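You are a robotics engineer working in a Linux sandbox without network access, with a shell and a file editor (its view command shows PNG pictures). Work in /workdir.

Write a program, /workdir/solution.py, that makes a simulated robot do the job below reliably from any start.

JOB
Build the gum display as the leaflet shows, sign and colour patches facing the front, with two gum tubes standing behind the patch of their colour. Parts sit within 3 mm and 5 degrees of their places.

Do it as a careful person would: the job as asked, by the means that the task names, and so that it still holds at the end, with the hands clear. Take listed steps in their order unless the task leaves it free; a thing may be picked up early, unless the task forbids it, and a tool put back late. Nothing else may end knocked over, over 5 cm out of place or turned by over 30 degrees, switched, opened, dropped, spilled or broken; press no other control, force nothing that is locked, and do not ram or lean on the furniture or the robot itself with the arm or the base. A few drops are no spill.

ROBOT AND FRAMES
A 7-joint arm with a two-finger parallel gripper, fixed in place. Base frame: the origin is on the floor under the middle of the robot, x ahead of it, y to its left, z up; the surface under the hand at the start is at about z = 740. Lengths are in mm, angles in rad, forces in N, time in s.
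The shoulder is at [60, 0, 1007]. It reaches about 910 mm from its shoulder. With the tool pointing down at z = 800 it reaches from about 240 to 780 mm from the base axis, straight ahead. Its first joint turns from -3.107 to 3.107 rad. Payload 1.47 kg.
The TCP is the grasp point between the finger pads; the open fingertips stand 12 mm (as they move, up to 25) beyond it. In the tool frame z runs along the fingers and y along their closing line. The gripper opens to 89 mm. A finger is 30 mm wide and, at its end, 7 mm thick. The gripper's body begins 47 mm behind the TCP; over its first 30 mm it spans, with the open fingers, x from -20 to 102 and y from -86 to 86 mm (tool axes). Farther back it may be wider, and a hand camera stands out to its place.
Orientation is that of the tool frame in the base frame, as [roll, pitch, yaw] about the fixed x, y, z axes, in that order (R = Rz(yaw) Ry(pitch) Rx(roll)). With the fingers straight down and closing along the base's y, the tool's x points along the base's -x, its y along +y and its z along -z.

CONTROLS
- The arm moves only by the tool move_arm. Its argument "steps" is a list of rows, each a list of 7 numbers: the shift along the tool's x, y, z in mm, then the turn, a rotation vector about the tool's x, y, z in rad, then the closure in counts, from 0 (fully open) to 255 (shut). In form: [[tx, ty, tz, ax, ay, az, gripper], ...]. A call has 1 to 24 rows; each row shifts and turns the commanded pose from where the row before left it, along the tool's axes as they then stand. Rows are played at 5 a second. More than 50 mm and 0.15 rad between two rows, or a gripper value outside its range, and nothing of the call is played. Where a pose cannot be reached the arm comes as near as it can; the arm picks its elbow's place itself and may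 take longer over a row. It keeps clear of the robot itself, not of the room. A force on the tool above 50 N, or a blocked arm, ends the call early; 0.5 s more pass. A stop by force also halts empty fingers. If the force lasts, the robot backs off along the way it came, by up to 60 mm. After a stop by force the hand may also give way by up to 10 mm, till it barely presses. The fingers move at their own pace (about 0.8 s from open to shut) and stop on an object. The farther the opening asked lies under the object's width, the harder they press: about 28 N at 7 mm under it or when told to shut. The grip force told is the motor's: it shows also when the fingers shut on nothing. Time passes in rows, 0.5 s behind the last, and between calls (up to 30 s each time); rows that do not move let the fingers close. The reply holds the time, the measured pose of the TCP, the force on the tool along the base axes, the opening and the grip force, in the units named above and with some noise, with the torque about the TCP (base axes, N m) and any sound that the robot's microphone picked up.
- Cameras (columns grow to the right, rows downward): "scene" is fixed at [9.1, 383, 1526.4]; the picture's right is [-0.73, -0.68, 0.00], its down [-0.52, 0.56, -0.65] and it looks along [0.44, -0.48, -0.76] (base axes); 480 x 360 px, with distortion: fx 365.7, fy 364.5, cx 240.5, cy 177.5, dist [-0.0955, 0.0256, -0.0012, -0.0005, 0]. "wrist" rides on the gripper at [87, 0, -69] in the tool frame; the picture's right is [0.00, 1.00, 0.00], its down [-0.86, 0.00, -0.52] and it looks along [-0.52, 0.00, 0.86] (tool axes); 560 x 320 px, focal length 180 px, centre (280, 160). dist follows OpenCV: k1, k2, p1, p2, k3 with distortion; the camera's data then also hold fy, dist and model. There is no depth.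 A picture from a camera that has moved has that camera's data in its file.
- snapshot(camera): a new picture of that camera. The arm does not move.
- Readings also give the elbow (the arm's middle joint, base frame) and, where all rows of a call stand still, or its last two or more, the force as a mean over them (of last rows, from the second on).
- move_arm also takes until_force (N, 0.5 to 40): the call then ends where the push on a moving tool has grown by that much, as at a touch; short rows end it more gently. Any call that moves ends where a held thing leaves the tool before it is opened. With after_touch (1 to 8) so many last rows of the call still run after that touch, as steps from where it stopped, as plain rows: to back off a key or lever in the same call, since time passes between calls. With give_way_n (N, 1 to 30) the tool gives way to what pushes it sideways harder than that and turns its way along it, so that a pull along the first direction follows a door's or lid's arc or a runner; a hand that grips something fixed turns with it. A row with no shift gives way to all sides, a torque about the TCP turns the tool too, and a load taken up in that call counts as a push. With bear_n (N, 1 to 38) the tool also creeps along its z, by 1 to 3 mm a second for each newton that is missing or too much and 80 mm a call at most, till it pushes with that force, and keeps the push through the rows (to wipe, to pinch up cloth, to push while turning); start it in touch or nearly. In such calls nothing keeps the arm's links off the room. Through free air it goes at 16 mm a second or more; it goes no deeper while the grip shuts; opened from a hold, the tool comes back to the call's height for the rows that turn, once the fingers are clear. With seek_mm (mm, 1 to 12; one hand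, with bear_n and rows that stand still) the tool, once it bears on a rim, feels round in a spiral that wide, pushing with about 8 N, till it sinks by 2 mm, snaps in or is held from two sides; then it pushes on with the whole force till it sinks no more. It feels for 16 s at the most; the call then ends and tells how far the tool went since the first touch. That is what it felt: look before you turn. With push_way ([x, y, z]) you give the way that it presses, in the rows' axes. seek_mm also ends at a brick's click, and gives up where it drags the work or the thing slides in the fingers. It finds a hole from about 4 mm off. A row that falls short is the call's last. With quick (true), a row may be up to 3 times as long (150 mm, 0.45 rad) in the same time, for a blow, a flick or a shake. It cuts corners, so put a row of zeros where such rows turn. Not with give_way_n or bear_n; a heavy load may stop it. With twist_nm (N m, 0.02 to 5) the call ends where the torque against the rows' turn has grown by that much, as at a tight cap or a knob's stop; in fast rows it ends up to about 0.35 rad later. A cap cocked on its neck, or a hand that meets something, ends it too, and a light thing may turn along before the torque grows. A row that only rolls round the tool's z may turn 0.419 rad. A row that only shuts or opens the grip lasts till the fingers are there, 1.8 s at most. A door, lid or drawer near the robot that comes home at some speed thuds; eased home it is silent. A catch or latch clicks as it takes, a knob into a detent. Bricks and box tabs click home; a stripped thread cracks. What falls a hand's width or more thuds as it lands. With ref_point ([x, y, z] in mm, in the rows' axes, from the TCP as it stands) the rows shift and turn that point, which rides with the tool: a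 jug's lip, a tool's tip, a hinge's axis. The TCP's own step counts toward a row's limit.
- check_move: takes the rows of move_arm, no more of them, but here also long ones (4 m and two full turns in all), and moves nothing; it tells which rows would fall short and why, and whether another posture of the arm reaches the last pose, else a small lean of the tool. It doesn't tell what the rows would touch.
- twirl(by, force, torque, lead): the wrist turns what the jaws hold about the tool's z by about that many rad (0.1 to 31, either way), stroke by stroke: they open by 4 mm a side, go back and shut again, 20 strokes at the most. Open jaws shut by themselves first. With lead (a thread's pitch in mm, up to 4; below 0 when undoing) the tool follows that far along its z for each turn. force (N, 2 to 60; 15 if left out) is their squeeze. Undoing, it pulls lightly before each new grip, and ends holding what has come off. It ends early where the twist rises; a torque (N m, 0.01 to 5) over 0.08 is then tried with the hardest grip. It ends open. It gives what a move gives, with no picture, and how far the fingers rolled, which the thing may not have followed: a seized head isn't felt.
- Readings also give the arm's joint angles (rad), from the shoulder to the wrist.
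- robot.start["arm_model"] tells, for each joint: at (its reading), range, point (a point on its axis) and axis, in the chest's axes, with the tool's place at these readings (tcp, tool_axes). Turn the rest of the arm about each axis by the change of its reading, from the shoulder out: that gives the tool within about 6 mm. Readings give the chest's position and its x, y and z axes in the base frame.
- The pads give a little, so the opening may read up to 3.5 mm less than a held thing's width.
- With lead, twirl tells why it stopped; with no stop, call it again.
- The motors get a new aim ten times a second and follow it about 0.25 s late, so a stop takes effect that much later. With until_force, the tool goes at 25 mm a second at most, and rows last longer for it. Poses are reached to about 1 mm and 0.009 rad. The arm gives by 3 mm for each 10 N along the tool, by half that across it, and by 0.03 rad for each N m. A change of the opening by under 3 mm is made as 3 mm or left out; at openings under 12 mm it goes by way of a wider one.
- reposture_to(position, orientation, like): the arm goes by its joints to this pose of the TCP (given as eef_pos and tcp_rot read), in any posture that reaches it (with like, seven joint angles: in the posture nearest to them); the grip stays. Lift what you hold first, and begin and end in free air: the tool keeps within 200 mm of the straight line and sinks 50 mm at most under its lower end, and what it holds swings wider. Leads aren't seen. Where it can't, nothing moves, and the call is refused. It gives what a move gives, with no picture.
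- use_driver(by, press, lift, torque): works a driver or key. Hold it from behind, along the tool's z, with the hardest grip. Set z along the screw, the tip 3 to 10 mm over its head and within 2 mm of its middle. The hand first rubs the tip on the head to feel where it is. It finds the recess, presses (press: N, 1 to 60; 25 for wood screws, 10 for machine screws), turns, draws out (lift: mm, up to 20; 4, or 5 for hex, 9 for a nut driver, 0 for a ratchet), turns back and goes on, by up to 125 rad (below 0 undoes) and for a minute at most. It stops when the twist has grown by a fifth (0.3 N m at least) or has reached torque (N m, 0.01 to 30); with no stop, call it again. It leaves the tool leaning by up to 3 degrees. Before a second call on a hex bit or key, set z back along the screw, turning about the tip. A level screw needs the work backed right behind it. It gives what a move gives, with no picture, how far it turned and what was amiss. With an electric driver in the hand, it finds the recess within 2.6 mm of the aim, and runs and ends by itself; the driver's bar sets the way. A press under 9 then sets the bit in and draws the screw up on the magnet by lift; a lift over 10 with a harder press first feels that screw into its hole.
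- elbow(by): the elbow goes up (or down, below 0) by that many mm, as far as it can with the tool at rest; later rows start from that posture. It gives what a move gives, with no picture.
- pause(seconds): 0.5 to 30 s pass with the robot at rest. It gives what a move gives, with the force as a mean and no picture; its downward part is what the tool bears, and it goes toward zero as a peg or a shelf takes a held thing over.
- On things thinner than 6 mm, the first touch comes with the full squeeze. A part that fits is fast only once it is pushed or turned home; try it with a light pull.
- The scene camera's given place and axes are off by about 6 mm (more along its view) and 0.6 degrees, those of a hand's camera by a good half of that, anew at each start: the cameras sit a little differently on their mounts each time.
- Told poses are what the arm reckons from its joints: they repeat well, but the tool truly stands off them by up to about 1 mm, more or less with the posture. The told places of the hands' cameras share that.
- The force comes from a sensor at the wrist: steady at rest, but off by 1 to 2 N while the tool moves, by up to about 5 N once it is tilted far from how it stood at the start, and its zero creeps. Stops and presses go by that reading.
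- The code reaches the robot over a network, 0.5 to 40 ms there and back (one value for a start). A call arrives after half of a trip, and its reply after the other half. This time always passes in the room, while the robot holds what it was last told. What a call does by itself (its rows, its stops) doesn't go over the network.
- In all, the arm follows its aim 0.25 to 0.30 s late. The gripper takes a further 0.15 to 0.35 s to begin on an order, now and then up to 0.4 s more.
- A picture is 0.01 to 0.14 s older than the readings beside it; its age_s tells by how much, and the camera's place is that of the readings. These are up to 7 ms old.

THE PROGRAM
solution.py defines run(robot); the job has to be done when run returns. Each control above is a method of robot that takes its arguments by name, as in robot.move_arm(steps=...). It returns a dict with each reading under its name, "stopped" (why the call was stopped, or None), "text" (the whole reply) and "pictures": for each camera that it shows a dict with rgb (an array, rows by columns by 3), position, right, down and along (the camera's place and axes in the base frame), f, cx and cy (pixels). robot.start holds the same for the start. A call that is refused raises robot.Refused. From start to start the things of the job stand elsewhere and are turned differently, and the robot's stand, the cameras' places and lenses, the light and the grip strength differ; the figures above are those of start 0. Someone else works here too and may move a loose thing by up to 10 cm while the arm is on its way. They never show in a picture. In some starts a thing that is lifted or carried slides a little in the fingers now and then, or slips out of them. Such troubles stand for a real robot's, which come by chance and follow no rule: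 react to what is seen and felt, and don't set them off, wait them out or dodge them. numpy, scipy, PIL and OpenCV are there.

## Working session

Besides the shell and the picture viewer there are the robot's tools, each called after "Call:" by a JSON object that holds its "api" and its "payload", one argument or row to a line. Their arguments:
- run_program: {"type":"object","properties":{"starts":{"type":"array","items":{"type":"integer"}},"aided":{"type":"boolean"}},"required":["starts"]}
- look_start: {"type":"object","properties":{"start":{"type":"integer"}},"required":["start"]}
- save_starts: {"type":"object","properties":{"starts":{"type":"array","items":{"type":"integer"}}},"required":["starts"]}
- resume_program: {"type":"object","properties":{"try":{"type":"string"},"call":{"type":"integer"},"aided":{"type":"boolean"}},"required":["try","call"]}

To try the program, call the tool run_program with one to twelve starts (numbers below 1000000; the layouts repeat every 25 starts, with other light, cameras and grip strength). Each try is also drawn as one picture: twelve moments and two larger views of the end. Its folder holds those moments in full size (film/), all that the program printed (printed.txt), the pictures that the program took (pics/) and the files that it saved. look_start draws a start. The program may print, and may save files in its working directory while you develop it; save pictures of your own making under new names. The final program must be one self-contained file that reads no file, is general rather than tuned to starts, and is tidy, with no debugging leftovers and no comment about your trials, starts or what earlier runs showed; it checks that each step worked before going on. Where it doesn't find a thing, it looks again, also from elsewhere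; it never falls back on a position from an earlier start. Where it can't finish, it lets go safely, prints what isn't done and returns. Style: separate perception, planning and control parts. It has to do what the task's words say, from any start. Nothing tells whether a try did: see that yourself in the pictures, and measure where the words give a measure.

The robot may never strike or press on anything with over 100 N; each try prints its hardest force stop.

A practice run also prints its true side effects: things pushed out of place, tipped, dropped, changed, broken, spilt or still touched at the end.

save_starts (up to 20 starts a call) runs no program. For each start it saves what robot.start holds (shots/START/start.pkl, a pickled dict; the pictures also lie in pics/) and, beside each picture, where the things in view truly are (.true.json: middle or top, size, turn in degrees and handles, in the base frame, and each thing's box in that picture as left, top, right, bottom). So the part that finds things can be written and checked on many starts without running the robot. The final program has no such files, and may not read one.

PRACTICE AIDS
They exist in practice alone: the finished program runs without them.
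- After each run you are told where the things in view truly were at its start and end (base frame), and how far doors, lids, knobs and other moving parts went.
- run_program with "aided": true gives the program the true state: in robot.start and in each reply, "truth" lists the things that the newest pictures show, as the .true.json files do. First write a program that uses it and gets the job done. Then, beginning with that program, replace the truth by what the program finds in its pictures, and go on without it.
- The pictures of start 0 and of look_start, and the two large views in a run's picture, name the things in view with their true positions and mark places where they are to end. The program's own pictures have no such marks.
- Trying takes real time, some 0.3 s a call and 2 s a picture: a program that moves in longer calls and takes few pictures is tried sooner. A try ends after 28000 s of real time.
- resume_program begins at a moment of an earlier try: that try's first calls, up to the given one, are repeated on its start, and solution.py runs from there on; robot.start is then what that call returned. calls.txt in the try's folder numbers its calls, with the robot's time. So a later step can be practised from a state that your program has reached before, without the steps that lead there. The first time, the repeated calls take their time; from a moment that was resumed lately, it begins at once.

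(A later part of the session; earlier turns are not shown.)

```bash
cd /workdir && cat src/a_model.py
```

```text
"""Builds the gum display of the leaflet and stocks it with gum tubes.

The file has five parts: geometry and the shapes of the kit, perception, planning, control,
and the job itself. Lengths are in mm, angles in rad; a pose is a 4 x 4 matrix.
"""
from contextlib import suppress
from dataclasses import dataclass, field, replace
from functools import cached_property, lru_cache
from itertools import combinations, islice, product

import cv2
import numpy as np
from scipy.ndimage import gaussian_filter, gaussian_filter1d, map_coordinates
from scipy.optimize import least_squares, linear_sum_assignment
from scipy.spatial import ConvexHull, cKDTree
from scipy.spatial.transform import Rotation

cv2.setNumThreads(1)


class Trouble(Exception):
    """The job cannot go on."""


class Missing(Trouble):
    """A part is nowhere to be found."""


class Setback(Trouble):
    """A step did not work out, but can be begun again."""


class Bump(Setback):
    """The arm has met something where free air was expected."""


class OutOfReach(Setback):
    """The arm has fallen short of a pose."""


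# ======================================================================================
# Geometry
# ======================================================================================

X, Y, Z = np.eye(3)
HALF_TURN = np.diag([-1.0, -1.0, 1.0, 1.0])


def turn(vector):
    return Rotation.from_rotvec(np.asarray(vector, float)).as_matrix()


def pose(position=(0, 0, 0), rotation=None):
    matrix = np.eye(4)
    matrix[:3, 3] = position
    if rotation is not None:
        matrix[:3, :3] = rotation
    return matrix


def upright(position, yaw):
    return pose(position, turn(Z * yaw))


def inverse(frame):
    return pose(-frame[:3, :3].T @ frame[:3, 3], frame[:3, :3].T)


def carry(frame, points):
    return np.asarray(points, float) @ frame[:3, :3].T + frame[:3, 3]


def shifted(frame, shift):
    return pose(frame[:3, 3] + shift, frame[:3, :3])


def swung(frame, pivot, vector):
    """The frame after a turn about a point, both given in the outer frame."""
    return pose(pivot, turn(vector)) @ pose(-pivot) @ frame


def nudged(frame, twist):
    """The frame after a shift and a turn along its own axes."""
    return frame @ pose(twist[:3], turn(twist[3:]))


def offset(frame, other):
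    """The twist that takes frame to other, along the axes of frame."""
    step = inverse(frame) @ other
    return np.r_[step[:3, 3], Rotation.from_matrix(step[:3, :3]).as_rotvec()]


def separation(frame, other):
    """How far apart two poses are, with 0.01 rad counted as 1 mm."""
    return np.linalg.norm(offset(frame, other) * np.repeat([1, 100], 3))


def bearing(vector):
    return np.arctan2(vector[1], vector[0])


def heading(frame):
    return bearing(frame[:3, 0])


def levelling(frame):
    """The least turn, as a vector, that makes one of the frame's axes vertical."""
    axis = frame[:3, np.abs(frame[2, :3]).argmax()]
    axis = axis * np.sign(axis[2])
    return unit(np.cross(axis, Z)) * np.arccos(min(axis[2], 1))


def wrapped(angle):
    return (angle + np.pi) % (2 * np.pi) - np.pi


def unit(vectors):
    return vectors / np.maximum(np.linalg.norm(vectors, axis=-1, keepdims=True), 1e-9)


def circle(radius, count, centre=(0, 0)):
    angles = 2 * np.pi * np.arange(count) / count
    return np.c_[np.cos(angles), np.sin(angles)] * radius + centre


def rectangle(x0, x1, y0, y1):
    return np.array([(x0, y0), (x1, y0), (x1, y1), (x0, y1)], float)


def extruded(outline, axis, level):
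    """A flat outline as points in space, at the given level along the axis."""
    return np.insert(np.asarray(outline, float), axis, level, axis=1)


def prism(outline, axis, low, high):
    return np.vstack([extruded(outline, axis, low), extruded(outline, axis, high)])


class Solid:
    """A convex body, held as its corners and its bounding planes."""

    def __init__(self, corners):
        self.corners = np.asarray(corners, float)
        planes = np.unique(np.round(ConvexHull(self.corners).equations, 5), axis=0)
        self.normals, self.levels = planes[:, :3], -planes[:, 3]

    def distance(self, points):
        """A lower bound of each point's distance from the solid; negative inside it."""
        return (points @ self.normals.T - self.levels).max(axis=1)

    def span(self, points, direction):
        """How far along the direction the line through each point enters and leaves the solid."""
        rate = self.normals @ direction
        rate = np.where(np.abs(rate) < 1e-6, 1e-6, rate)
        crossing = (self.levels - points @ self.normals.T) / rate
        return crossing[:, rate < 0].max(axis=1), crossing[:, rate > 0].min(axis=1)

    def blocks(self, eye, points, grow):
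        """Which sight lines from the eye to the points cross the solid, grown by a margin."""
        gap = self.levels + grow - self.normals @ eye
        rate = (points - eye) @ self.normals.T
        crossing = gap / np.where(np.abs(rate) < 1e-9, 1e-9, rate)
        enter = np.where(rate < 0, crossing, 0).max(axis=1)
        leave = np.where(rate >= 0, crossing, 1).min(axis=1)
        return np.maximum(enter, 0) < np.minimum(leave, 1)


class Shape:
    """A rigid thing: convex solids that fill it, and the edges that a camera may see."""

    SPACING = 1.25

    def __init__(self, colour=None, period=2 * np.pi):
        self.colour = colour
        self.period = period  # the turn about z after which its outline is the same; 0 if round
        self.solids = []
        self.edges = []

    def add_edge(self, start, end, face, other_face, kind="sharp"):
        """kind: 'sharp' has corners at its ends, 'arc' has none, 'round' shows only in profile."""
        self.edges.append((start, end, face, other_face, kind))

    def add_prism_edges(self, outline, axis, low, high, curved=False):
        """The edges of an anticlockwise outline that is drawn out along an axis."""
        along = np.eye(3)[axis]
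        sides = np.roll(outline, -1, axis=0) - outline
        normals = extruded(unit(np.c_[sides[:, 1], -sides[:, 0]]), axis, 0)
        lower, upper = extruded(outline, axis, low), extruded(outline, axis, high)
        for i, normal in enumerate(normals):
            j = (i + 1) % len(outline)
            blunt = normal @ normals[j] > 0.35 and max(abs(normal[2]), abs(normals[j][2])) > 0.9
            self.add_edge(lower[i], lower[j], -along, normal, "arc" if curved else "sharp")
            self.add_edge(upper[i], upper[j], along, normal, "arc" if curved else "sharp")
            self.add_edge(lower[j], upper[j], normal, normals[j], "round" if curved or blunt else "sharp")

    def add_opening(self, outline, height, curved=False):
        """The rim of a hole in a top face."""
        rim = extruded(outline, 2, height)
        for start, end in zip(rim, np.roll(rim, -1, axis=0)):
            self.add_edge(start, end, Z, Z, "arc" if curved else "sharp")

    @cached_property
    def hull(self):
        return Solid(np.vstack([solid.corners for solid in self.solids]))

    @cached_property
    def bounds(self):
        return self.hull.corners.min(axis=0), self.hull.corners.max(axis=0)

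    @property
    def middle(self):
        return np.mean(self.bounds, axis=0)

    @property
    def size(self):
        return self.bounds[1] - self.bounds[0]

    @property
    def thin(self):
        return self.size.min() <= THICKNESS

    def turned(self, vector):
        """The pose that turns the shape about its middle."""
        return swung(pose(), self.middle, vector)

    @cached_property
    def box(self):
        low, high = self.bounds
        return Solid(prism(rectangle(low[0], high[0], low[1], high[1]), 2, low[2], high[2]))

    @cached_property
    def samples(self):
        """Points along all edges, as a table of arrays."""
        rows = []
        for number, (start, end, face, other_face, kind) in enumerate(self.edges):
            length = np.linalg.norm(end - start)
            count = int(length / 2 / self.SPACING)
            if kind == "arc":
                number = -1 - round(start[2])
            for rank in range(-count, count + 1):
                along = rank * self.SPACING
                rows.append(((start + end) / 2 + along * (end - start) / length,
                             (end - start) / length, face, other_face, number, rank,
                             99.0 if kind == "arc" else length / 2 - abs(along), kind == "round"))
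        names = "point tangent face other_face edge rank margin round".split()
        return {name: np.array(column) for name, column in zip(names, zip(*rows))}

    @cached_property
    def crown(self):
        """Points round the top faces, the angles of their normals, and a point on top, mid-way."""
        table = self.samples
        faces = np.stack([table["face"], table["other_face"]])
        rows = np.flatnonzero((faces[..., 2].max(axis=0) > 0.9) & (np.abs(table["tangent"][:, 2]) < 0.4))
        rows = rows[table["point"][rows, 2] > self.top(table["point"][rows]) - 1]
        rows = rows[np.linspace(0, len(rows) - 1, min(len(rows), 80)).astype(int)]
        normals = np.arctan2(table["tangent"][rows, 0], -table["tangent"][rows, 1])
        spot = np.array([[4.5, 0, 0]] if self.bounds[1][0] > 5 else [[0, 9, 0]], float)
        return table["point"][rows], normals, spot[0] + Z * self.top(spot)

    def top(self, points):
        """The height of the hull's top over each of the points."""
        up = self.hull.normals[:, 2] > 0.5
        normals, levels = self.hull.normals[up], self.hull.levels[up]
        return ((levels - points[:, :2] @ normals[:, :2].T) / normals[:, 2]).min(axis=1)

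    @cached_property
    def skin(self):
        """Points on the edges and across the faces of the solids, for clearance tests."""
        clouds = []
        for solid in self.solids:
            pairs = np.array(np.triu_indices(len(solid.corners), 1)).T
            for start, end in solid.corners[pairs]:
                clouds.append(np.linspace(start, end, int(np.linalg.norm(end - start) / 3) + 2))
        cloud = np.vstack(clouds)
        depth = np.min([solid.distance(cloud) for solid in self.solids], axis=0)
        cloud = cloud[depth > -0.5]
        return cloud[np.unique(np.round(cloud / 2.5), axis=0, return_index=True)[1]]


@dataclass(eq=False)
class Body:
    """A shape at a pose. The lowest `sunk` mm of it are hidden in a rack."""
    name: str
    shape: Shape
    pose: np.ndarray
    sunk: float = -1.0

    @property
    def position(self):
        return self.pose[:3, 3]

    @property
    def kind(self):
        return self.name.split()[-1]

    @property
    def centre(self):
        return carry(self.pose, self.shape.middle)

    @property
    def corners(self):
        return carry(self.pose, self.shape.hull.corners)

    @property
    def stands(self):
        """Whether it is the right way up, if perhaps a little tilted."""
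        return bool(self.pose[2, 2] > 0.98)

    @property
    def face(self):
        """The upper one of the two normals of its broadest sides."""
        normal = self.pose[:3, self.shape.size.argmin()]
        return normal if normal[2] >= 0 else -normal

    @property
    def flat(self):
        """Whether it is a plate that lies on one of its faces."""
        return bool(self.shape.thin and self.face[2] > 0.995)

    @property
    def lengthwise(self):
        return self.pose[:3, self.shape.size.argmax()]

    def at(self, new_pose):
        return replace(self, pose=new_pose)


def moved(bodies, frame, new_frame):
    change = new_frame @ inverse(frame)
    return [body.at(change @ body.pose) for body in bodies]


def clearance(mover, bodies, shifts=((0, 0, 0),), reach=15):
    """The least gap, up to the reach, between a body and the others, when it is moved by each of the shifts."""
    back = inverse(mover.pose)
    cloud = np.vstack([carry(back @ body.pose, body.shape.skin) for body in bodies] + [np.full((1, 3), 999.0)])
    cloud = np.vstack([cloud - back[:3, :3] @ shift for shift in shifts])
    low, high = mover.shape.bounds
    cloud = cloud[((cloud > low - reach) & (cloud < high + reach)).all(axis=1)]
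    return min(solid.distance(cloud).min(initial=reach) for solid in mover.shape.solids)


# ======================================================================================
# The kit, as the leaflet shows it
#
# The display's frame lies on top of the base, midway between its two slots: x points to
# the back, y to the left, z up. A part's frame lies in the middle of its underside and is
# parallel to the display's frame once the part is in place.
# ======================================================================================

THICKNESS = 5.0
NOTCH = 5.6
CHAMFER = 1.5
BASE_HEIGHT = 22.0
BASE_FRONT, BASE_BACK, BASE_HALF_WIDTH = -72.0, 93.0, 113.7
SLOT_Y, SLOT_DEPTH = 95.0, 14.0
WALL_PITCH, LANE_PITCH = 48.0, 47.5
STEP_HEIGHT, DIVIDER_LEVEL = 28.0, 30.0
POST_X, POST_Y, POST_HEIGHT, SOCKET_DEPTH = 76.0, 75.0, 135.0, 14.0
FORK_DEPTH, SIGN_NOTCH = 18.0, 12.0
TUBE_RADIUS, TUBE_HEIGHT = 17.5, 76.0
RACK_FLOOR, RACK_DEPTH, POST_RACK_DEPTH = 4.0, 12.0, 18.0
LEVELS = np.array([0, RACK_FLOOR, RACK_FLOOR + RACK_DEPTH, BASE_HEIGHT, BASE_HEIGHT + STEP_HEIGHT])  # over the mat
LANES = LANE_PITCH * np.array([1.5, 0.5, -0.5, -1.5])
PATCH_HEIGHT = 23.0
FLAVOURS = ("teal", "orange", "purple", "white")


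def notched_line(half_length, first, last, notches, width):
    """The upper or lower border of a plate; notches are pairs of place and inner level."""
    def level(place):
        return np.interp(place, (-half_length, half_length), (first, last))

    line = [(-half_length, first)]
    for place, inner in notches:
        left, right = place - width / 2, place + width / 2
        bevel = CHAMFER * np.sign(inner - level(place))
        line += [(left - CHAMFER, level(left - CHAMFER)), (left, level(left) + bevel), (left, inner),
                 (right, inner), (right, level(right) + bevel), (right + CHAMFER, level(right + CHAMFER))]
    return np.array(line + [(half_length, last)], float)


def plate(colour, axis, length, heights, above=(), below=(), thickness=THICKNESS, notch=NOTCH):
    """An upright plate whose faces look along the axis, with notches from above and below."""
    top = notched_line(length / 2, *heights, above, notch)
    bottom = notched_line(length / 2, 0, 0, below, notch)
    shape = Shape(colour, np.pi if heights[0] == heights[1] else 2 * np.pi)
    shape.add_prism_edges(np.vstack([bottom, top[::-1]]), axis, -thickness / 2, thickness / 2)
    cuts = np.unique(np.r_[top[:, 0], bottom[:, 0]])
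    for left, right in zip(cuts, cuts[1:]):
        strip = [(place, np.interp(place + inward, *line.T)) for line in (top, bottom)
                 for place, inward in ((left, 1e-4), (right, -1e-4))]
        shape.solids.append(Solid(prism(strip, axis, -thickness / 2, thickness / 2)))
    return shape


def wall(height):
    return plate("yellow", 0, 216, (height, height),
                 above=[(lane * LANE_PITCH, (height + 30) / 2) for lane in (-1, 0, 1)],
                 below=[(side * SLOT_Y, height / 2) for side in (-1, 1)])


def base_plate():
    shape = Shape("white")
    outline = rectangle(BASE_FRONT, BASE_BACK, -BASE_HALF_WIDTH, BASE_HALF_WIDTH)
    shape.solids.append(Solid(prism(outline, 2, -BASE_HEIGHT, 0)))
    shape.add_opening(outline, 0)
    for side in (-1, 1):
        slot, socket = side * SLOT_Y, side * POST_Y
        shape.add_opening(rectangle(-62.3, 62.3, slot - NOTCH / 2, slot + NOTCH / 2), 0)
        shape.add_opening(rectangle(POST_X - 6.3, POST_X + 6.3, socket - 8.3, socket + 8.3), 0)
    return shape


def step_block():
    shape = Shape("black", np.pi)
    outline = rectangle(-19, 19, -88, 88)
    shape.solids.append(Solid(prism(outline, 2, 0, STEP_HEIGHT)))
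    shape.add_prism_edges(outline, 2, 0, STEP_HEIGHT)
    for side in (-1, 1):
        shape.add_opening(circle(4.3, 12, (0, side * LANE_PITCH)), STEP_HEIGHT, curved=True)
    return shape


def gum_tube(colour):
    shape = Shape(colour, 0)
    shape.solids.append(Solid(prism(circle(TUBE_RADIUS - 0.2, 12), 2, 0, TUBE_HEIGHT)))
    shape.add_prism_edges(circle(TUBE_RADIUS, 40), 2, 0, TUBE_HEIGHT, curved=True)
    return shape


BASE = base_plate()
BASE_TURNED = BASE.turned(np.pi * Z)  # the other pose in which the base has the same outline
SHAPES = {
    "side panel": plate("red", 1, 124, (60, 98), above=[(-WALL_PITCH, 35), (0, 44), (WALL_PITCH, 49)]),
    "step block": step_block(),
    "tall wall": wall(74),
    "medium wall": wall(64),
    "low wall": wall(46),
    "lane divider": plate("blue", 1, 120, (24, 48), below=[(-WALL_PITCH, 8), (0, 17), (WALL_PITCH, 22)]),
    "sign post": plate("red", 1, 12, (POST_HEIGHT, POST_HEIGHT), above=[(0, POST_HEIGHT - FORK_DEPTH)],
                       thickness=16, notch=3.6),
    "header sign": plate("white", 0, 210, (72, 72), below=[(-POST_Y, SIGN_NOTCH), (POST_Y, SIGN_NOTCH)],
                         thickness=3, notch=16.6),
    **{f"{colour} gum tube": gum_tube(colour) for colour in FLAVOURS},
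}


def before_leaflet(points, display):
    """Which of the points lie in front of the leaflet, which leans back behind the display."""
    local = carry(inverse(display), points)
    return local[..., 0] < 145 + 0.5 * (local[..., 2] + BASE_HEIGHT)


def footing(name):
    """How high a waiting part stands over the mat, and how much of it its rack hides."""
    if name.endswith(("tube", "block")):
        return 0.0, 1.0
    return RACK_FLOOR, 1 + (POST_RACK_DEPTH if name == "sign post" else RACK_DEPTH)


def rack_under(part, mat):
    """The piece of rack round the foot of a waiting part."""
    (left, near, _), (right, far, _) = part.shape.bounds
    shape = Shape()
    outline = rectangle(left - 17, right + 17, near - 17, far + 17)
    shape.solids.append(Solid(prism(outline, 2, -RACK_FLOOR, footing(part.name)[1] - 1)))
    return Body(f"rack of a {part.kind}", shape, upright((*part.position[:2], mat + RACK_FLOOR), heading(part.pose)))


# ======================================================================================
# The hand, in the tool's frame
# ======================================================================================

FULL_OPENING = 88.8
LINK = 55.0
PAD = np.array([(x, 0, -z) for x in range(-15, 16) for z in range(36)])  # from the middle of the fingertips


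def link_angle(opening):
    return np.arcsin((opening / 2 - 8.95) / LINK)


def fingertip(opening):
    """How far the fingertips stand beyond the TCP: they swing on parallel links."""
    return LINK * np.cos(link_angle(opening)) - 30.0


@lru_cache(maxsize=None)
def hand_shape(opening, wedged):
    """The hand as it shows or, for keeping clear of things, with each stepped finger filled out to a wedge."""
    shape = Shape()
    tip, inner, swing = fingertip(opening), opening / 2, link_angle(opening)
    pivot = np.array([35.0, -91.0])
    joint = pivot + LINK * np.array([np.sin(swing), np.cos(swing)])
    elbow = pivot + 49.8 * np.array([np.sin(swing + 0.383), np.cos(swing + 0.383)])
    pieces = [(rectangle(inner, inner + 7, tip - 8, tip), 15),
              (rectangle(inner, inner + 11.5, tip - 40, tip - 8), 16),
              ([(inner, tip - 40), (inner + 19, tip - 40), (inner + 33, tip - 56),
                (inner + 33, tip - 68), (inner, tip - 68)], 17),
              ([(inner, tip - 68), (inner + 22, tip - 68), (30, -76), (10, -76)], 18),
              (np.vstack([circle(7.5, 6, corner) for corner in (pivot, elbow, joint)]), 8)]
    pieces = [prism(outline, 0, -half_width, half_width) for outline, half_width in pieces]
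    if wedged:
        pieces[:3] = [np.vstack(pieces[:3])]
    shape.solids += [Solid(corners * (1, side, 1)) for corners in pieces for side in (-1, 1)]
    housing = np.vstack([extruded(rectangle(-26, 26, -51, 51), 2, -66), extruded(circle(44, 8), 2, -150)])
    wrist = prism(circle(48, 8), 2, -260, -150)
    electronics = prism(rectangle(-58, -30, -19, 19), 2, -130, -77)
    camera = prism([(30, -130), (110, -90), (103, -60), (75, -66), (30, -110)], 1, -20, 20)
    shape.solids += [Solid(corners) for corners in (housing, wrist, electronics, camera)]
    return shape


def hand(tool, opening, wedged=True):
    return Body("hand", hand_shape(int(round(opening)), wedged), tool)
```

```bash
cd /workdir && cat src/d_plan.py
```

```text
# ======================================================================================
# Planning
# ======================================================================================

DOWN = np.diag([-1.0, 1.0, -1.0])
SHOULDER = np.array([60.0, 0.0, 1007.0])
WRIST_LENGTH, WRIST_OFFSET, WRIST_RADIUS = 247.0, 76.0, 70.0
HEADROOM = 32.0  # under what is carried, which may slide down in the fingers


def tool_turn(yaw, lean=0.0):
    """The tool pointing down with its camera looking towards the yaw; a lean lifts the camera."""
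    return turn(Z * yaw) @ turn(Y * lean) @ DOWN


def tool_yaw(tool):
    return np.arctan2(-tool[0, 1], tool[1, 1])


def azimuth(frame):
    return bearing(frame[:3, 3])


def wrist_angle(tool):
    """Roughly where the last joint stands with the tool at this pose."""
    return wrapped(np.pi + azimuth(tool) - tool_yaw(tool))


def between(start, end, shares):
    """Poses on the straight way between two, with the turn that keeps the wrist off its stop."""
    spin = wrapped(azimuth(end) - azimuth(start)) + wrist_angle(start) - wrist_angle(end)
    rest = Rotation.from_matrix(start[:3, :3].T @ turn(-Z * spin) @ end[:3, :3]).as_rotvec()
    return [pose(start[:3, 3] + share * (end[:3, 3] - start[:3, 3]),
                 turn(Z * spin * share) @ start[:3, :3] @ turn(rest * share)) for share in shares]


def way(start, end, stride, swing=0.14):
    """Even steps from one pose to another, none longer than the stride or the swing."""
    first = offset(start, between(start, end, [0.01])[0]) * 100
    count = int(max(np.linalg.norm(first[:3]) / stride, 1.1 * np.linalg.norm(first[3:]) / swing)) + 1
    shares = np.arange(1, count + 1) / count
    if count > 2 and stride > 15:
        shares = np.r_[0.25 / count, 0.9 / count, (np.arange(1, count - 1) + 0.8) / count, 1 - 0.3 / count, 1]
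    return between(start, end, shares)


def way_out(tool):
    """The most upward direction that runs between the fingers."""
    return unit(Z - tool[2, 1] * tool[:3, 1])


def clear_of_bench(tool, opening, display):
    """Whether the hand keeps off the mat and the leaflet."""
    corners = hand(tool, opening).corners
    heights = corners[:, 2] - display[2, 3] + BASE_HEIGHT
    return heights.min() > 0 and heights.max() > 170 and before_leaflet(corners, display).all()


def summits(heights, first, last):
    """The places between two over which a taut line has to be led to pass over all the heights."""
    excess = heights[first:last + 1] - np.linspace(heights[first], heights[last], last - first + 1)
    peak = first + excess.argmax()
    return [*summits(heights, first, peak), peak, *summits(heights, peak, last)] if excess.max() > 4 else []


def route(start, end, load, bodies, floor, berth):
    """Up, across and down, no higher than the load (bodies in the tool's frame) needs to pass over all.

    It passes over the floor, and over every body that comes within the berth of it."""
    tools = [start] + way(start, end, 15.0)
    cloud = np.vstack([carry(body.pose, body.shape.skin[::5]) for body in load] + [body.corners for body in load])
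    points = np.array([carry(tool, cloud) for tool in tools])
    ground = np.full(points.shape[:2], floor)
    for body in bodies:
        sides = ConvexHull(body.corners[:, :2]).equations
        near = (points[..., :2] @ sides[:, :2].T + sides[:, 2]).max(axis=-1) < berth
        ground[near] = np.maximum(ground[near], body.corners[:, 2].max())
    rises = np.maximum((ground + HEADROOM - points[..., 2]).max(axis=1), 0)
    stops = [0] * int(rises[0] > 1) + summits(rises, 0, len(tools) - 1) + [-1] * int(rises[-1] > 1)
    return [shifted(tools[stop], Z * rises[stop]) for stop in stops] + [end]


@dataclass
class Step:
    """A part and its place in the display."""
    name: str
    place: tuple
    entry: float           # over the place, where the part first meets its neighbours
    play: float = 0.0      # how far from the place it may come to stand; 0 if it is held there
    shortfall: float = 6.0  # within this height over the place it may be let go
    slot: bool = False     # whether it goes into a slot that is hardly longer than its foot

    @property
    def shape(self):
        return SHAPES[self.name]

    @property
    def goal(self):
        return pose(self.place)

    @property
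    def mouth(self):
        return self.place + self.entry * Z

    @cached_property
    def body(self):
        return Body(self.name, self.shape, self.goal, max(-self.place[2], 0) + 1)

    def holds(self, part, display):
        """Whether the part stands in this place, or so nearly that it only needs to be set right."""
        miss = carry(inverse(display), part.position) - self.place
        return part.pose[2, 2] > 0.9992 and (np.abs(miss) < (self.play + 2, self.play + 2, 5)).all()


def building_steps():
    sides, overlap = (-1, 1), FORK_DEPTH + SIGN_NOTCH
    return [*(Step("side panel", (0, side * SLOT_Y, -SLOT_DEPTH), SLOT_DEPTH, slot=True) for side in sides),
            Step("step block", (WALL_PITCH / 2, 0, 0), 26),
            Step("tall wall", (WALL_PITCH, 0, 0), 81),
            Step("medium wall", (0, 0, 0), 66),
            Step("low wall", (-WALL_PITCH, 0, 0), 52),
            *(Step("lane divider", (0, lane * LANE_PITCH, DIVIDER_LEVEL), 74 - DIVIDER_LEVEL) for lane in (1, 0, -1)),
            *(Step("sign post", (POST_X, side * POST_Y, -SOCKET_DEPTH), SOCKET_DEPTH) for side in sides),
            Step("header sign", (POST_X, 0, POST_HEIGHT - SOCKET_DEPTH - overlap), overlap, shortfall=24)]


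def stocking_steps(colours):
    """The back row, then the front row; colours are those of the patches from left to right."""
    return [Step(f"{colour} gum tube", (x, y, z), 80 - z, play=3, shortfall=20)
            for x, z in ((WALL_PITCH / 2, STEP_HEIGHT), (-WALL_PITCH / 2, 0)) for colour, y in zip(colours, LANES)]


@dataclass
class Grip:
    """The ways to take a standing part from above, best first."""
    axis: int       # of the part, along which the fingers close
    spots: tuple    # along the top: on a lopsided part to its back, else towards the camera's side
    depths: tuple   # of the fingertips under the top
    leans: tuple = (0.0, 0.15, -0.15, 0.3, -0.3, 0.45)
    rolls: tuple = (0.0,)  # a roll tips the hand towards one finger
    spins: tuple = (0.0,)  # about a round part, to put the fingers in the corners between its neighbours
    berth: float = 4.0     # between each finger and the part on the way to it
    gap: float = 4.0       # the same when it is let go


GRIPS = {
    "panel": Grip(1, (5, 24), (32, 26, 20)),
    "block": Grip(0, (0, 15, -15), (22, 16, 11, 4.5), berth=3.5),
    "wall": Grip(0, (0, 24, -24), (30, 24, 18)),
    "divider": Grip(1, (24, -24), (26, 20, 15)),
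    "post": Grip(1, (0,), (40, 30), gap=3),
    "sign": Grip(0, (0, 24), (34, 26, 20), berth=5, gap=5),
    "tube": Grip(1, (-5, 0, 5), (20, 16, 13, 11, 9, 7), (0.2, 0.35, 0.0), spins=(0.75, 0.6, 0.45, 0.0, -0.75), gap=2),
}
SLANTED = dict(leans=(0.0,), spins=(0.0,), rolls=(0.2, -0.2, 0.3, -0.3, 0.4, -0.4))  # for a tight spot
SHALLOW = dict(spots=(0,), depths=(7, 5), leans=(0.0,), spins=(np.pi / 4, -np.pi / 4, 0.0), berth=2.0)  # for between neighbours
TOUCHING = dict(depths=(0,), berth=0.0)  # for pressing on the top
STAGES = [(-25, 0, 0), *((x, y, -BASE_HEIGHT) for x in (-135, -165, -195) for y in (35, 0, -70, -140, -210)),
          *((-30, y, -BASE_HEIGHT) for y in (190, 230, 270))]
HALF_WAY, AS_IT_LIES = 50, 100  # the costs of putting a fallen part down other than upright
STAGE_FRONT, STAGE_SIDE = -250.0, 300.0  # things are put down for a while on the base, or on the mat within these lines


@dataclass(eq=False)
class Grasp:
    part: Body
    hold: np.ndarray  # the tool's pose in the part's frame
    width: float
    depth: float
    berth: float = 5.0
    gap: float = 5.0
    slouch: np.ndarray = field(default_factory=pose)  # how the part lies till the closing fingers turn it

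    @property
    def tool(self):
        return self.part.pose @ self.hold

    @property
    def above(self):
        """The tool's pose on its way to the grasp, with the fingertips well over the part."""
        direction = way_out(self.tool)
        return shifted(self.tool, direction * max(55, (self.part.corners[:, 2].max() + 45 - self.tool[2, 3]) / direction[2]))

    @property
    def opening(self):
        return self.width + 2 * self.berth

    @property
    def release(self):
        return self.width + 2 * self.gap


def top_grasps(part, grip):
    """The grip's ways to take the part, each with a cost."""
    width = part.shape.size[grip.axis]
    for picks in product(*map(enumerate, (grip.spots, grip.depths, grip.leans, grip.rolls, grip.spins, (0, np.pi)))):
        ranks, (along, depth, lean, roll, spin, side) = zip(*picks)
        if roll and depth < width / 2 * abs(roll) + 4:
            continue
        yaw = spin + side + np.pi / 2 * (1 + grip.axis)
        spot = along * (X if part.shape.period > np.pi else tool_turn(yaw)[:, 0])
        spot[2] = part.shape.top(spot[None])[0] - depth
        hold = pose(spot, tool_turn(yaw, lean) @ turn(X * roll)) @ pose(-Z * fingertip(width))
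        yield np.dot(ranks, (1.5, 1.2, 1, 0.5, 0.3, 0.1)), Grasp(part, hold, width, depth, grip.berth, grip.gap)


def spun(grasp):
    """The grasp itself or, on a round part, the same grasp from all sides, each with a cost."""
    part = grasp.part
    if part.shape.period:
        return [(0, grasp)]
    easiest = azimuth(part.pose) + np.pi - tool_yaw(grasp.tool)
    return [(0.3 * abs(spin), replace(grasp, part=part.at(part.pose @ upright((0, 0, 0), easiest + spin))))
            for spin in np.linspace(-2, 2, 9)]


def hand_room(tool, opening, bodies):
    """The room round the hand on its way down to the pose; none if the wrist can't turn so."""
    if abs(wrist_angle(tool)) > 2.5:
        return 0.0
    return clearance(hand(tool, opening), bodies, np.outer((0, 12, 30, 55, 85), way_out(tool)))


def crowding(room):
    return max(4.5 - room, 0) ** 2 / 5


def cheapest_first(options):
    return sorted(options, key=lambda option: option[0])


def nearby(bodies, point, distance=260):
    return [body for body in bodies if np.linalg.norm(body.position[:2] - point[:2]) < distance]


def over_base(part, display):
    """Whether some of the part lies on the base or over it."""
    points = carry(inverse(display) @ part.pose, part.shape.skin)
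    return bool((BASE.box.distance(points * (1, 1, 0) - 10 * Z) < 0).any())


def in_sight(tool, mount, bodies):
    """Whether the hand camera sees the place between the fingers."""
    eye, middle = (tool @ mount)[:3, 3], tool[None, :3, 3]
    return not any(body.shape.hull.blocks(carry(inverse(body.pose), eye), carry(inverse(body.pose), middle), 2)[0]
                   for body in bodies)


def roomy_moves(part, grip, goal, others, mount):
    """Pairs of a grasp and the goal that leave the hand room where the part stands and at its goal, best first."""
    here, there = nearby(others, part.position), nearby(others, goal[:3, 3])
    fitting, options = [], []
    for cost, grasp in top_grasps(part, grip):
        tool = goal @ grasp.hold
        room = hand_room(tool, grasp.release, there)
        if room > 1 and in_sight(tool, mount, there) and clearance(hand(grasp.tool, grasp.opening), [part]) > 1.5:
            fitting.append((cost + crowding(room), grasp))
            grasp.rooms = room  #DEV
    for cost, plain in cheapest_first(fitting)[:None if part.shape.period else 25]:
        for spin_cost, grasp in spun(plain):
            if (room := hand_room(grasp.tool, grasp.opening, here)) > 1:
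                options.append((cost + spin_cost + crowding(room), grasp))
                grasp.rooms = np.array([np.ravel(plain.rooms)[0], room])  #DEV
    return [(grasp, goal) for _, grasp in cheapest_first(options)]


def grasps_in_place(part, grip, others):
    """The grasps that leave the hand room on a part that is to stay where it is, best first."""
    options = [(cost + crowding(room), grasp) for cost, grasp in top_grasps(part, grip)
               if (room := hand_room(grasp.tool, grasp.opening, others)) > 0.3]
    return [grasp for _, grasp in cheapest_first(options)]


def side_grasp(part, spot, axes, floor, berth):
    """The deepest grasp through the spot that keeps the fingers above the floor, with its area of contact."""
    hull = part.shape.hull
    entry = hull.span(spot[None], axes[:, 2])[0][0]
    tip = pose(spot + axes[:, 2] * min(8, entry + 30), axes)
    for settled in (False, True):
        enter, leave = hull.span(carry(tip, PAD), axes[:, 1])
        met = leave - enter > 2
        if met.sum() < 15 or np.ptp(PAD[met, 2]) < min(part.shape.size.min() - 2, 2):
            return None, 0
        near, far = enter[met].min(), leave[met].max()
        if far - near > FULL_OPENING - 8:
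            return None, 0
        hold = tip @ pose((0, (near + far) / 2, -fingertip(far - near)))
        grasp = Grasp(part, hold, far - near, 30, berth=min(berth, (FULL_OPENING - far + near) / 2))
        if settled:
            return grasp, met.sum()
        lowest = min(hand(grasp.tool, grasp.opening).corners[:, 2].min() - 0.8,
                     hand(grasp.tool, grasp.width).corners[:, 2].min() - 0.5)
        tip = tip @ pose(Z * max(floor - lowest, 0) / grasp.tool[2, 2])


def side_grasps(part, floor, berth=5.0):
    """Ways to take a part that lies anyhow, across either of its short sides, each with a cost.

    A plate that lies a little tilted is also pinched with the fingers level."""
    shape, up = part.shape, part.pose[2, :3]
    first, second, length = np.eye(3)[np.argsort(shape.size)]
    frames = [(first, second, length), (second, first, length)]
    if shape.thin and 0.01 < abs(up @ second) < 0.35:
        level = turn(unit(np.cross(second, up)) * -np.arcsin(up @ second))
        frames.append((level @ second, level @ first, level @ length))
    for (closing, third, lengthwise), share, angle, side in product(frames, np.linspace(-1, 1, 5),
                                                                    np.arange(24) * np.pi / 12, (-1, 1)):
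        inward = np.cos(angle) * third + np.sin(angle) * lengthwise
        if up @ inward < -0.55 and (shape.period or closing[1]):
            along = share * (shape.size @ length / 2 - 20)
            axes = np.c_[np.cross(side * closing, inward), side * closing, inward]
            grasp, area = side_grasp(part, shape.middle + along * length, axes, floor, berth)
            if grasp:
                yield (40 + 2 * abs(along)) / area, grasp


def skewed_grasps(part, floor, others):
    """Grasps by the faces of a plate that turn it about its lowest edge as the fingers close.

    They lift a leaning plate off what it leans on, or tilt a standing one away from a neighbour."""
    slouch, corners, loose = np.arcsin(min(part.face[2], 1)), part.corners, clearance(part, others) > -2
    axis, pivot = unit(np.cross(Z, part.face)), corners[corners[:, 2].argmin()]
    reach = np.linalg.norm(np.cross(corners - pivot, axis), axis=1).max()
    for angle in (0.2, -0.2, 0.35, -0.35, 0.5):
        turned = part.at(swung(part.pose, pivot, axis * angle))
        if slouch < 1.3 and (0 < angle < slouch + 0.1 or loose and clearance(turned, others) > -1.5):
            for cost, grasp in side_grasps(turned, floor, 4 + reach * np.sin(abs(angle))):
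                pad = inverse(part.pose) @ grasp.tool @ pose(Z * fingertip(grasp.opening))
                enter, leave = part.shape.hull.span(carry(pad, PAD), pad[:3, 1])
                if grasp.width < THICKNESS + 1 and (caught := (leave > enter).sum()) > 80:
                    yield cost + 2 * abs(angle) + 100 / caught, replace(grasp, slouch=inverse(turned.pose) @ part.pose)


@dataclass
class Tipping:
    """A way to stand up a plate against the side of the base or a rack with the flank of the shut fingers.

    A plate that leans comes up by a push alone. One that lies flat is pushed till its foot meets the side,
    and then its top edge is led up in an arc."""
    tool: np.ndarray  # a little behind the edge that is pushed
    way: np.ndarray   # of the push
    run: float        # from there till the plate goes no farther
    radius: float     # of the arc; 0 if there is none
    outcome: Body

    def outward(self, angle):
        return np.sin(angle) * Z - np.cos(angle) * self.way

    def shift(self, angle):
        """From the start of the arc to the given angle of the plate."""
        return self.radius * (self.outward(angle) + self.way)


def run_to_side(part, way, others):
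    """How far a plate's foot can go along the way till it lies flush against a firm side; None if it can't."""
    foot = part.position + np.outer(np.linspace(-0.5, 0.5, 21), part.lengthwise * part.shape.size.max())
    runs = np.full((2, len(foot)), 99.0)  # from along the foot to loose things, and to firm ones
    for body in others:
        enter, leave = body.shape.hull.span(carry(inverse(body.pose), foot), way @ body.pose[:3, :3])
        firm = int(body.name == "base" or body.name.startswith("rack"))
        runs[firm] = np.minimum(runs[firm], np.where((enter < leave) & (leave > 0), enter, 99))
    run = runs[1, 9:12].max()
    return run if -8 < run < min(80, runs[0].min() - 3, runs[1].min() + 8) else None


def tippings(part, others, display):
    """The ways to stand up a plate that lies flat or leans, with its foot close before a firm side."""
    slope, height = np.arcsin(min(part.pose[2, 2], 1)), part.shape.top(np.zeros((1, 3)))[0]
    if not (part.flat or part.shape.thin and 0.3 < slope < 1.3 and abs(part.lengthwise[2]) < 0.1):
        return
    footward, top = unit(-part.pose[:3, 2] * (1, 1, 0)), carry(part.pose, height * Z)
    raised = turn(np.cross(Z, footward) * (np.pi / 2 - slope)) @ part.pose[:3, :3]
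    for way, edge in [(footward, top)] + [(-footward, part.position)] * (not part.flat):
        run = run_to_side(part, way, others)
        for side in (1, -1) * (run is not None):
            tool = pose(edge - 25 * way + Z * (fingertip(0) - THICKNESS / 2), tool_turn(bearing(side * way)))
            rise = 0 if part.flat else (part.position - edge) @ way - THICKNESS
            tipping = Tipping(tool, way, 10 + run + rise, height * part.flat, part.at(pose(part.position + run * way, raised)))
            shifts = [0] + [(tipping.run - 5) * way + tipping.shift(angle) for angle in (0.5, 1, 1.5)]
            if all(arm_room(shifted(tool, 3 * Z + shift), 0, others, display) > 1 for shift in shifts):
                yield tipping


def tipping_places(part, racks, things, display):
    """Poses for a plate, flat on the mat, from which it can be tipped up, each with a cost: the base may give way."""
    normal = part.face @ part.pose[:3, :3]
    attitude = np.array([Z, np.cross(normal, Z), normal]).round()  # with its own z along x, and the same face up
    for body, yaw, (run, along) in product(racks + things[:1], np.arange(4) * np.pi / 2, ((24, 0), (40, -12), (40, 12))):
        frame = upright((*body.centre[:2], display[2, 3] - BASE_HEIGHT), heading(body.pose) + yaw)
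        spot = (carry(inverse(frame), body.corners)[:, 0].max() + run, along, part.shape.size.min() / 2)
        lying = part.at(frame @ pose(spot, attitude))
        x, y, _ = carry(inverse(display), lying.centre)
        if (x > STAGE_FRONT + 30 and abs(y) < STAGE_SIDE and clearance(lying, things + racks) > 3
                and any(tippings(lying, things + racks, display))):
            yield HALF_WAY + 5 * (body.shape is BASE), lying.pose


def wrist_joint(tool):
    """About where the arm's sixth joint is: behind the tool, and beside it towards the forearm."""
    along = tool[:3, 2]
    swing = turn(unit(np.cross(-Z, along)) * np.arccos(np.clip(-along[2], -1, 1)))
    return tool[:3, 3] - WRIST_LENGTH * along - WRIST_OFFSET * swing @ turn(Z * azimuth(tool)) @ X


def strain(tool):
    """A cost for how far the tool is from pointing down, and the wrist from a handy distance to the shoulder."""
    distance = np.linalg.norm(wrist_joint(tool) - SHOULDER)
    return np.arccos(np.clip(-tool[2, 2], -1, 1)) ** 2 + (max(220 - distance, distance - 590, 0) / 40) ** 2


def arm_room(tool, opening, bodies, display):
    """The room round a hand that may be slanted far, and round the wrist behind it."""
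    joint = wrist_joint(tool)
    if not clear_of_bench(tool, opening, display) or joint[2] < display[2, 3] + WRIST_RADIUS:
        return 0.0
    gaps = [body.shape.box.distance(carry(inverse(body.pose), [joint]))[0] - WRIST_RADIUS for body in bodies]
    corners = hand(tool, opening).corners
    gaps += [body.shape.hull.distance(carry(inverse(body.pose), corners)).min() for body in bodies]
    return min(gaps + [hand_room(tool, opening, nearby(bodies, tool[:3, 3], 400))])


def resting_poses(part, racks, things, display):
    """Free poses for the part outside the display, each with a cost.

    Upright is best. Next comes a half-way stop: on another side or, for a plate, where it can be tipped up.
    Last, as it lies."""
    slots = [rack.pose @ spin for rack in racks if rack.kind == part.kind for spin in (pose(), HALF_TURN)]
    stages = [display @ upright(stage, yaw) for stage in STAGES for yaw in np.arange(8) * np.pi / 4]
    if not part.shape.period:
        stages += [shifted(rack.pose, RACK_DEPTH * Z) for rack in racks if rack.kind != "post"]
    options = [(0, slot, pose()) for slot in slots] + [(0.5, stage, pose()) for stage in stages]
    if not part.stands and part.shape.thin:
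        yield from tipping_places(part, racks, things, display)
    elif not part.stands:
        quarters = [part.shape.turned(np.eye(3)[GRIPS[part.kind].axis] * side * np.pi / 2) for side in (-1, 1)]
        options += [(HALF_WAY, stage, quarter) for stage in stages for quarter in quarters
                    if abs(quarter[2, :3] @ part.pose[2, :3]) < 0.7]
    if not part.stands:
        lying = pose((0, 0, 0), turn(levelling(part.pose)) @ part.pose[:3, :3]) @ pose(-part.shape.middle)
        options += [(AS_IT_LIES, stage, lying) for stage in stages]
    for cost, home, attitude in options:
        body = part.at(home @ attitude)
        body = part.at(shifted(body.pose, Z * (home[2, 3] - body.corners[:, 2].min())))
        others = things if any(home is slot for slot in slots) else things + racks
        distance = np.linalg.norm(body.centre - part.centre)
        if carry(inverse(display), body.corners)[:, 0].min() > STAGE_FRONT and (distance > 20 or not part.stands):
            if clearance(body, others, [6 * Z]) > 3:
                yield cost + distance / 300 + (30 - clearance(body, others, [30 * Z], 30)) / 15, body.pose


def floors_round(part, others, display):
    """The heights to which fingertips may go down beside the part: to what it rests on, and to the tops close by."""
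    lowest, levels = part.corners[:, 2].min(), display[2, 3] - BASE_HEIGHT + LEVELS
    tops = {round(body.corners[:, 2].max(), 1) for body in others if clearance(part, [body]) < 15}
    return [levels[levels < lowest + 3].max(initial=lowest),
            *sorted(top for top in tops if lowest + 3 < top < part.corners[:, 2].max() - 4)[:2]]


def homeward_moves(part, goals, others, display):
    """Pairs of a grasp and one of the goals for a part that has fallen or stands in a tight spot, best first."""
    floors = floors_round(part, others, display)
    grasps, options = [grasp for floor in floors for grasp in side_grasps(part, floor)], []
    if part.shape.thin:
        grasps += [grasp for floor in floors for grasp in skewed_grasps(part, floor, others)]
    elif part.stands:
        grasps += top_grasps(part, replace(GRIPS[part.kind], **SLANTED))
        grasps = [(cost + spin_cost, grasp) for cost, plain in grasps for spin_cost, grasp in spun(plain)]
    for cost, grasp in grasps:
        room = arm_room(grasp.tool, grasp.opening, others, display)
        if room > 0.3 and hand_room(grasp.tool, grasp.opening, [part]) > 2:
            cost += strain(grasp.tool) + 0.3 * crowding(room)
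            options += [(cost + goal_cost + strain(goal @ grasp.hold), grasp, goal)
                        for goal_cost, goal in goals if (goal @ grasp.hold)[2, 2] < 0.05]
    for _, grasp, goal in cheapest_first(options):
        if arm_room(goal @ grasp.hold, grasp.opening, others, display) > 4:
            yield grasp, goal


def within_grasp(part, goals, others, display):
    return any(tippings(part, others, display)) or any(homeward_moves(part, goals, others, display))


def blockers(part, goals, neighbours, others, display):
    """The fewest of the part's neighbours that have to go for the hand to get at it; none if that doesn't help."""
    groups = (group for count in (1, 2, 3) for group in combinations(neighbours[:4], count))
    return next((group for group in groups
                 if within_grasp(part, goals, [body for body in others if body not in group], display)), ())


@dataclass
class Shove:
    """A way to push a part along its length with the shut fingers."""
    tool: np.ndarray  # a little behind the part's end
    shift: np.ndarray
    outcome: Body


def poised(tool, part):
    """The pose over the tool's in which the shut fingertips are well above the part."""
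    return shifted(tool, Z * (part.corners[:, 2].max() + 20 + fingertip(0) - tool[2, 3]))


def pushing_poses(part, direction):
    """Poses of the shut hand from which a short way in the direction brings it against the part's end."""
    points = carry(part.pose, part.shape.skin)
    rear = (points @ direction).min()
    end, across = points[points @ direction < rear + 8].mean(axis=0), np.cross(Z, direction)
    floors = np.arange(points[:, 2].min(), points[:, 2].max() - 4, 5.5)[:6]
    for floor, aside, quarters, lean in product(floors, (0, 8, -8, 15, -15), (1, -1, 0, 2), (0, 0.3, -0.3)):
        tips = (rear - (18 if quarters % 2 else 22)) * direction + (end @ across + aside) * across
        tool = pose(tips, tool_turn(bearing(direction) + quarters * np.pi / 2, lean)) @ pose(-Z * fingertip(0))
        tool = shifted(tool, Z * (floor + 1.5 - hand(tool, 0).corners[:, 2].min()))
        if hand_room(tool, 0, [part]) > 2 and clearance(hand(tool, 0), [part], [16 * direction]) < -2:
            yield tool


def shoves(part, others, display):
    """For each push that may bring the part out of a narrow place, the shortest first, the ways to make it."""
    squeeze = min(clearance(part, others, [2 * Z]), 0) - 2
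    for distance, side in product((40, 70, 100, 130) * int(abs(part.lengthwise[2]) < 0.5), (1, -1)):
        direction = unit(side * part.lengthwise * (1, 1, 0))
        sweep = np.outer(np.arange(0, distance + 11, 10), direction)
        outcome = part.at(shifted(part.pose, distance * direction))
        x, y, _ = carry(inverse(display), outcome.centre)
        if (x > STAGE_FRONT + 30 and abs(y) < STAGE_SIDE and before_leaflet(outcome.corners, display).all()
                and clearance(part, others, sweep[:-1] + 2 * Z) > squeeze):
            roomy = (tool for tool in pushing_poses(part, direction)
                     if all(arm_room(shifted(tool, shift), 0, others, display) > 1 for shift in sweep[::-1]))
            if ways := [Shove(tool, sweep[-1], outcome) for tool in islice(roomy, 8)]:
                yield ways


def feet(held, tool):
    """The lowest corners of a held part's box with the tool at that pose, in the tool's frame."""
    corners = carry(held.pose, held.shape.box.corners)
    return corners[np.argsort(corners @ tool[2, :3])[:4]]


def foot_line(held, tool):
    """The middle of a held part's foot with the tool at that pose, and its longer side, away from the camera."""
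    corners = carry(tool, feet(held, tool))
    side = sorted(corners - corners[0], key=np.linalg.norm)[2]
    return corners.mean(axis=0), -side if side @ tool[:3, 0] > 0 else side
```

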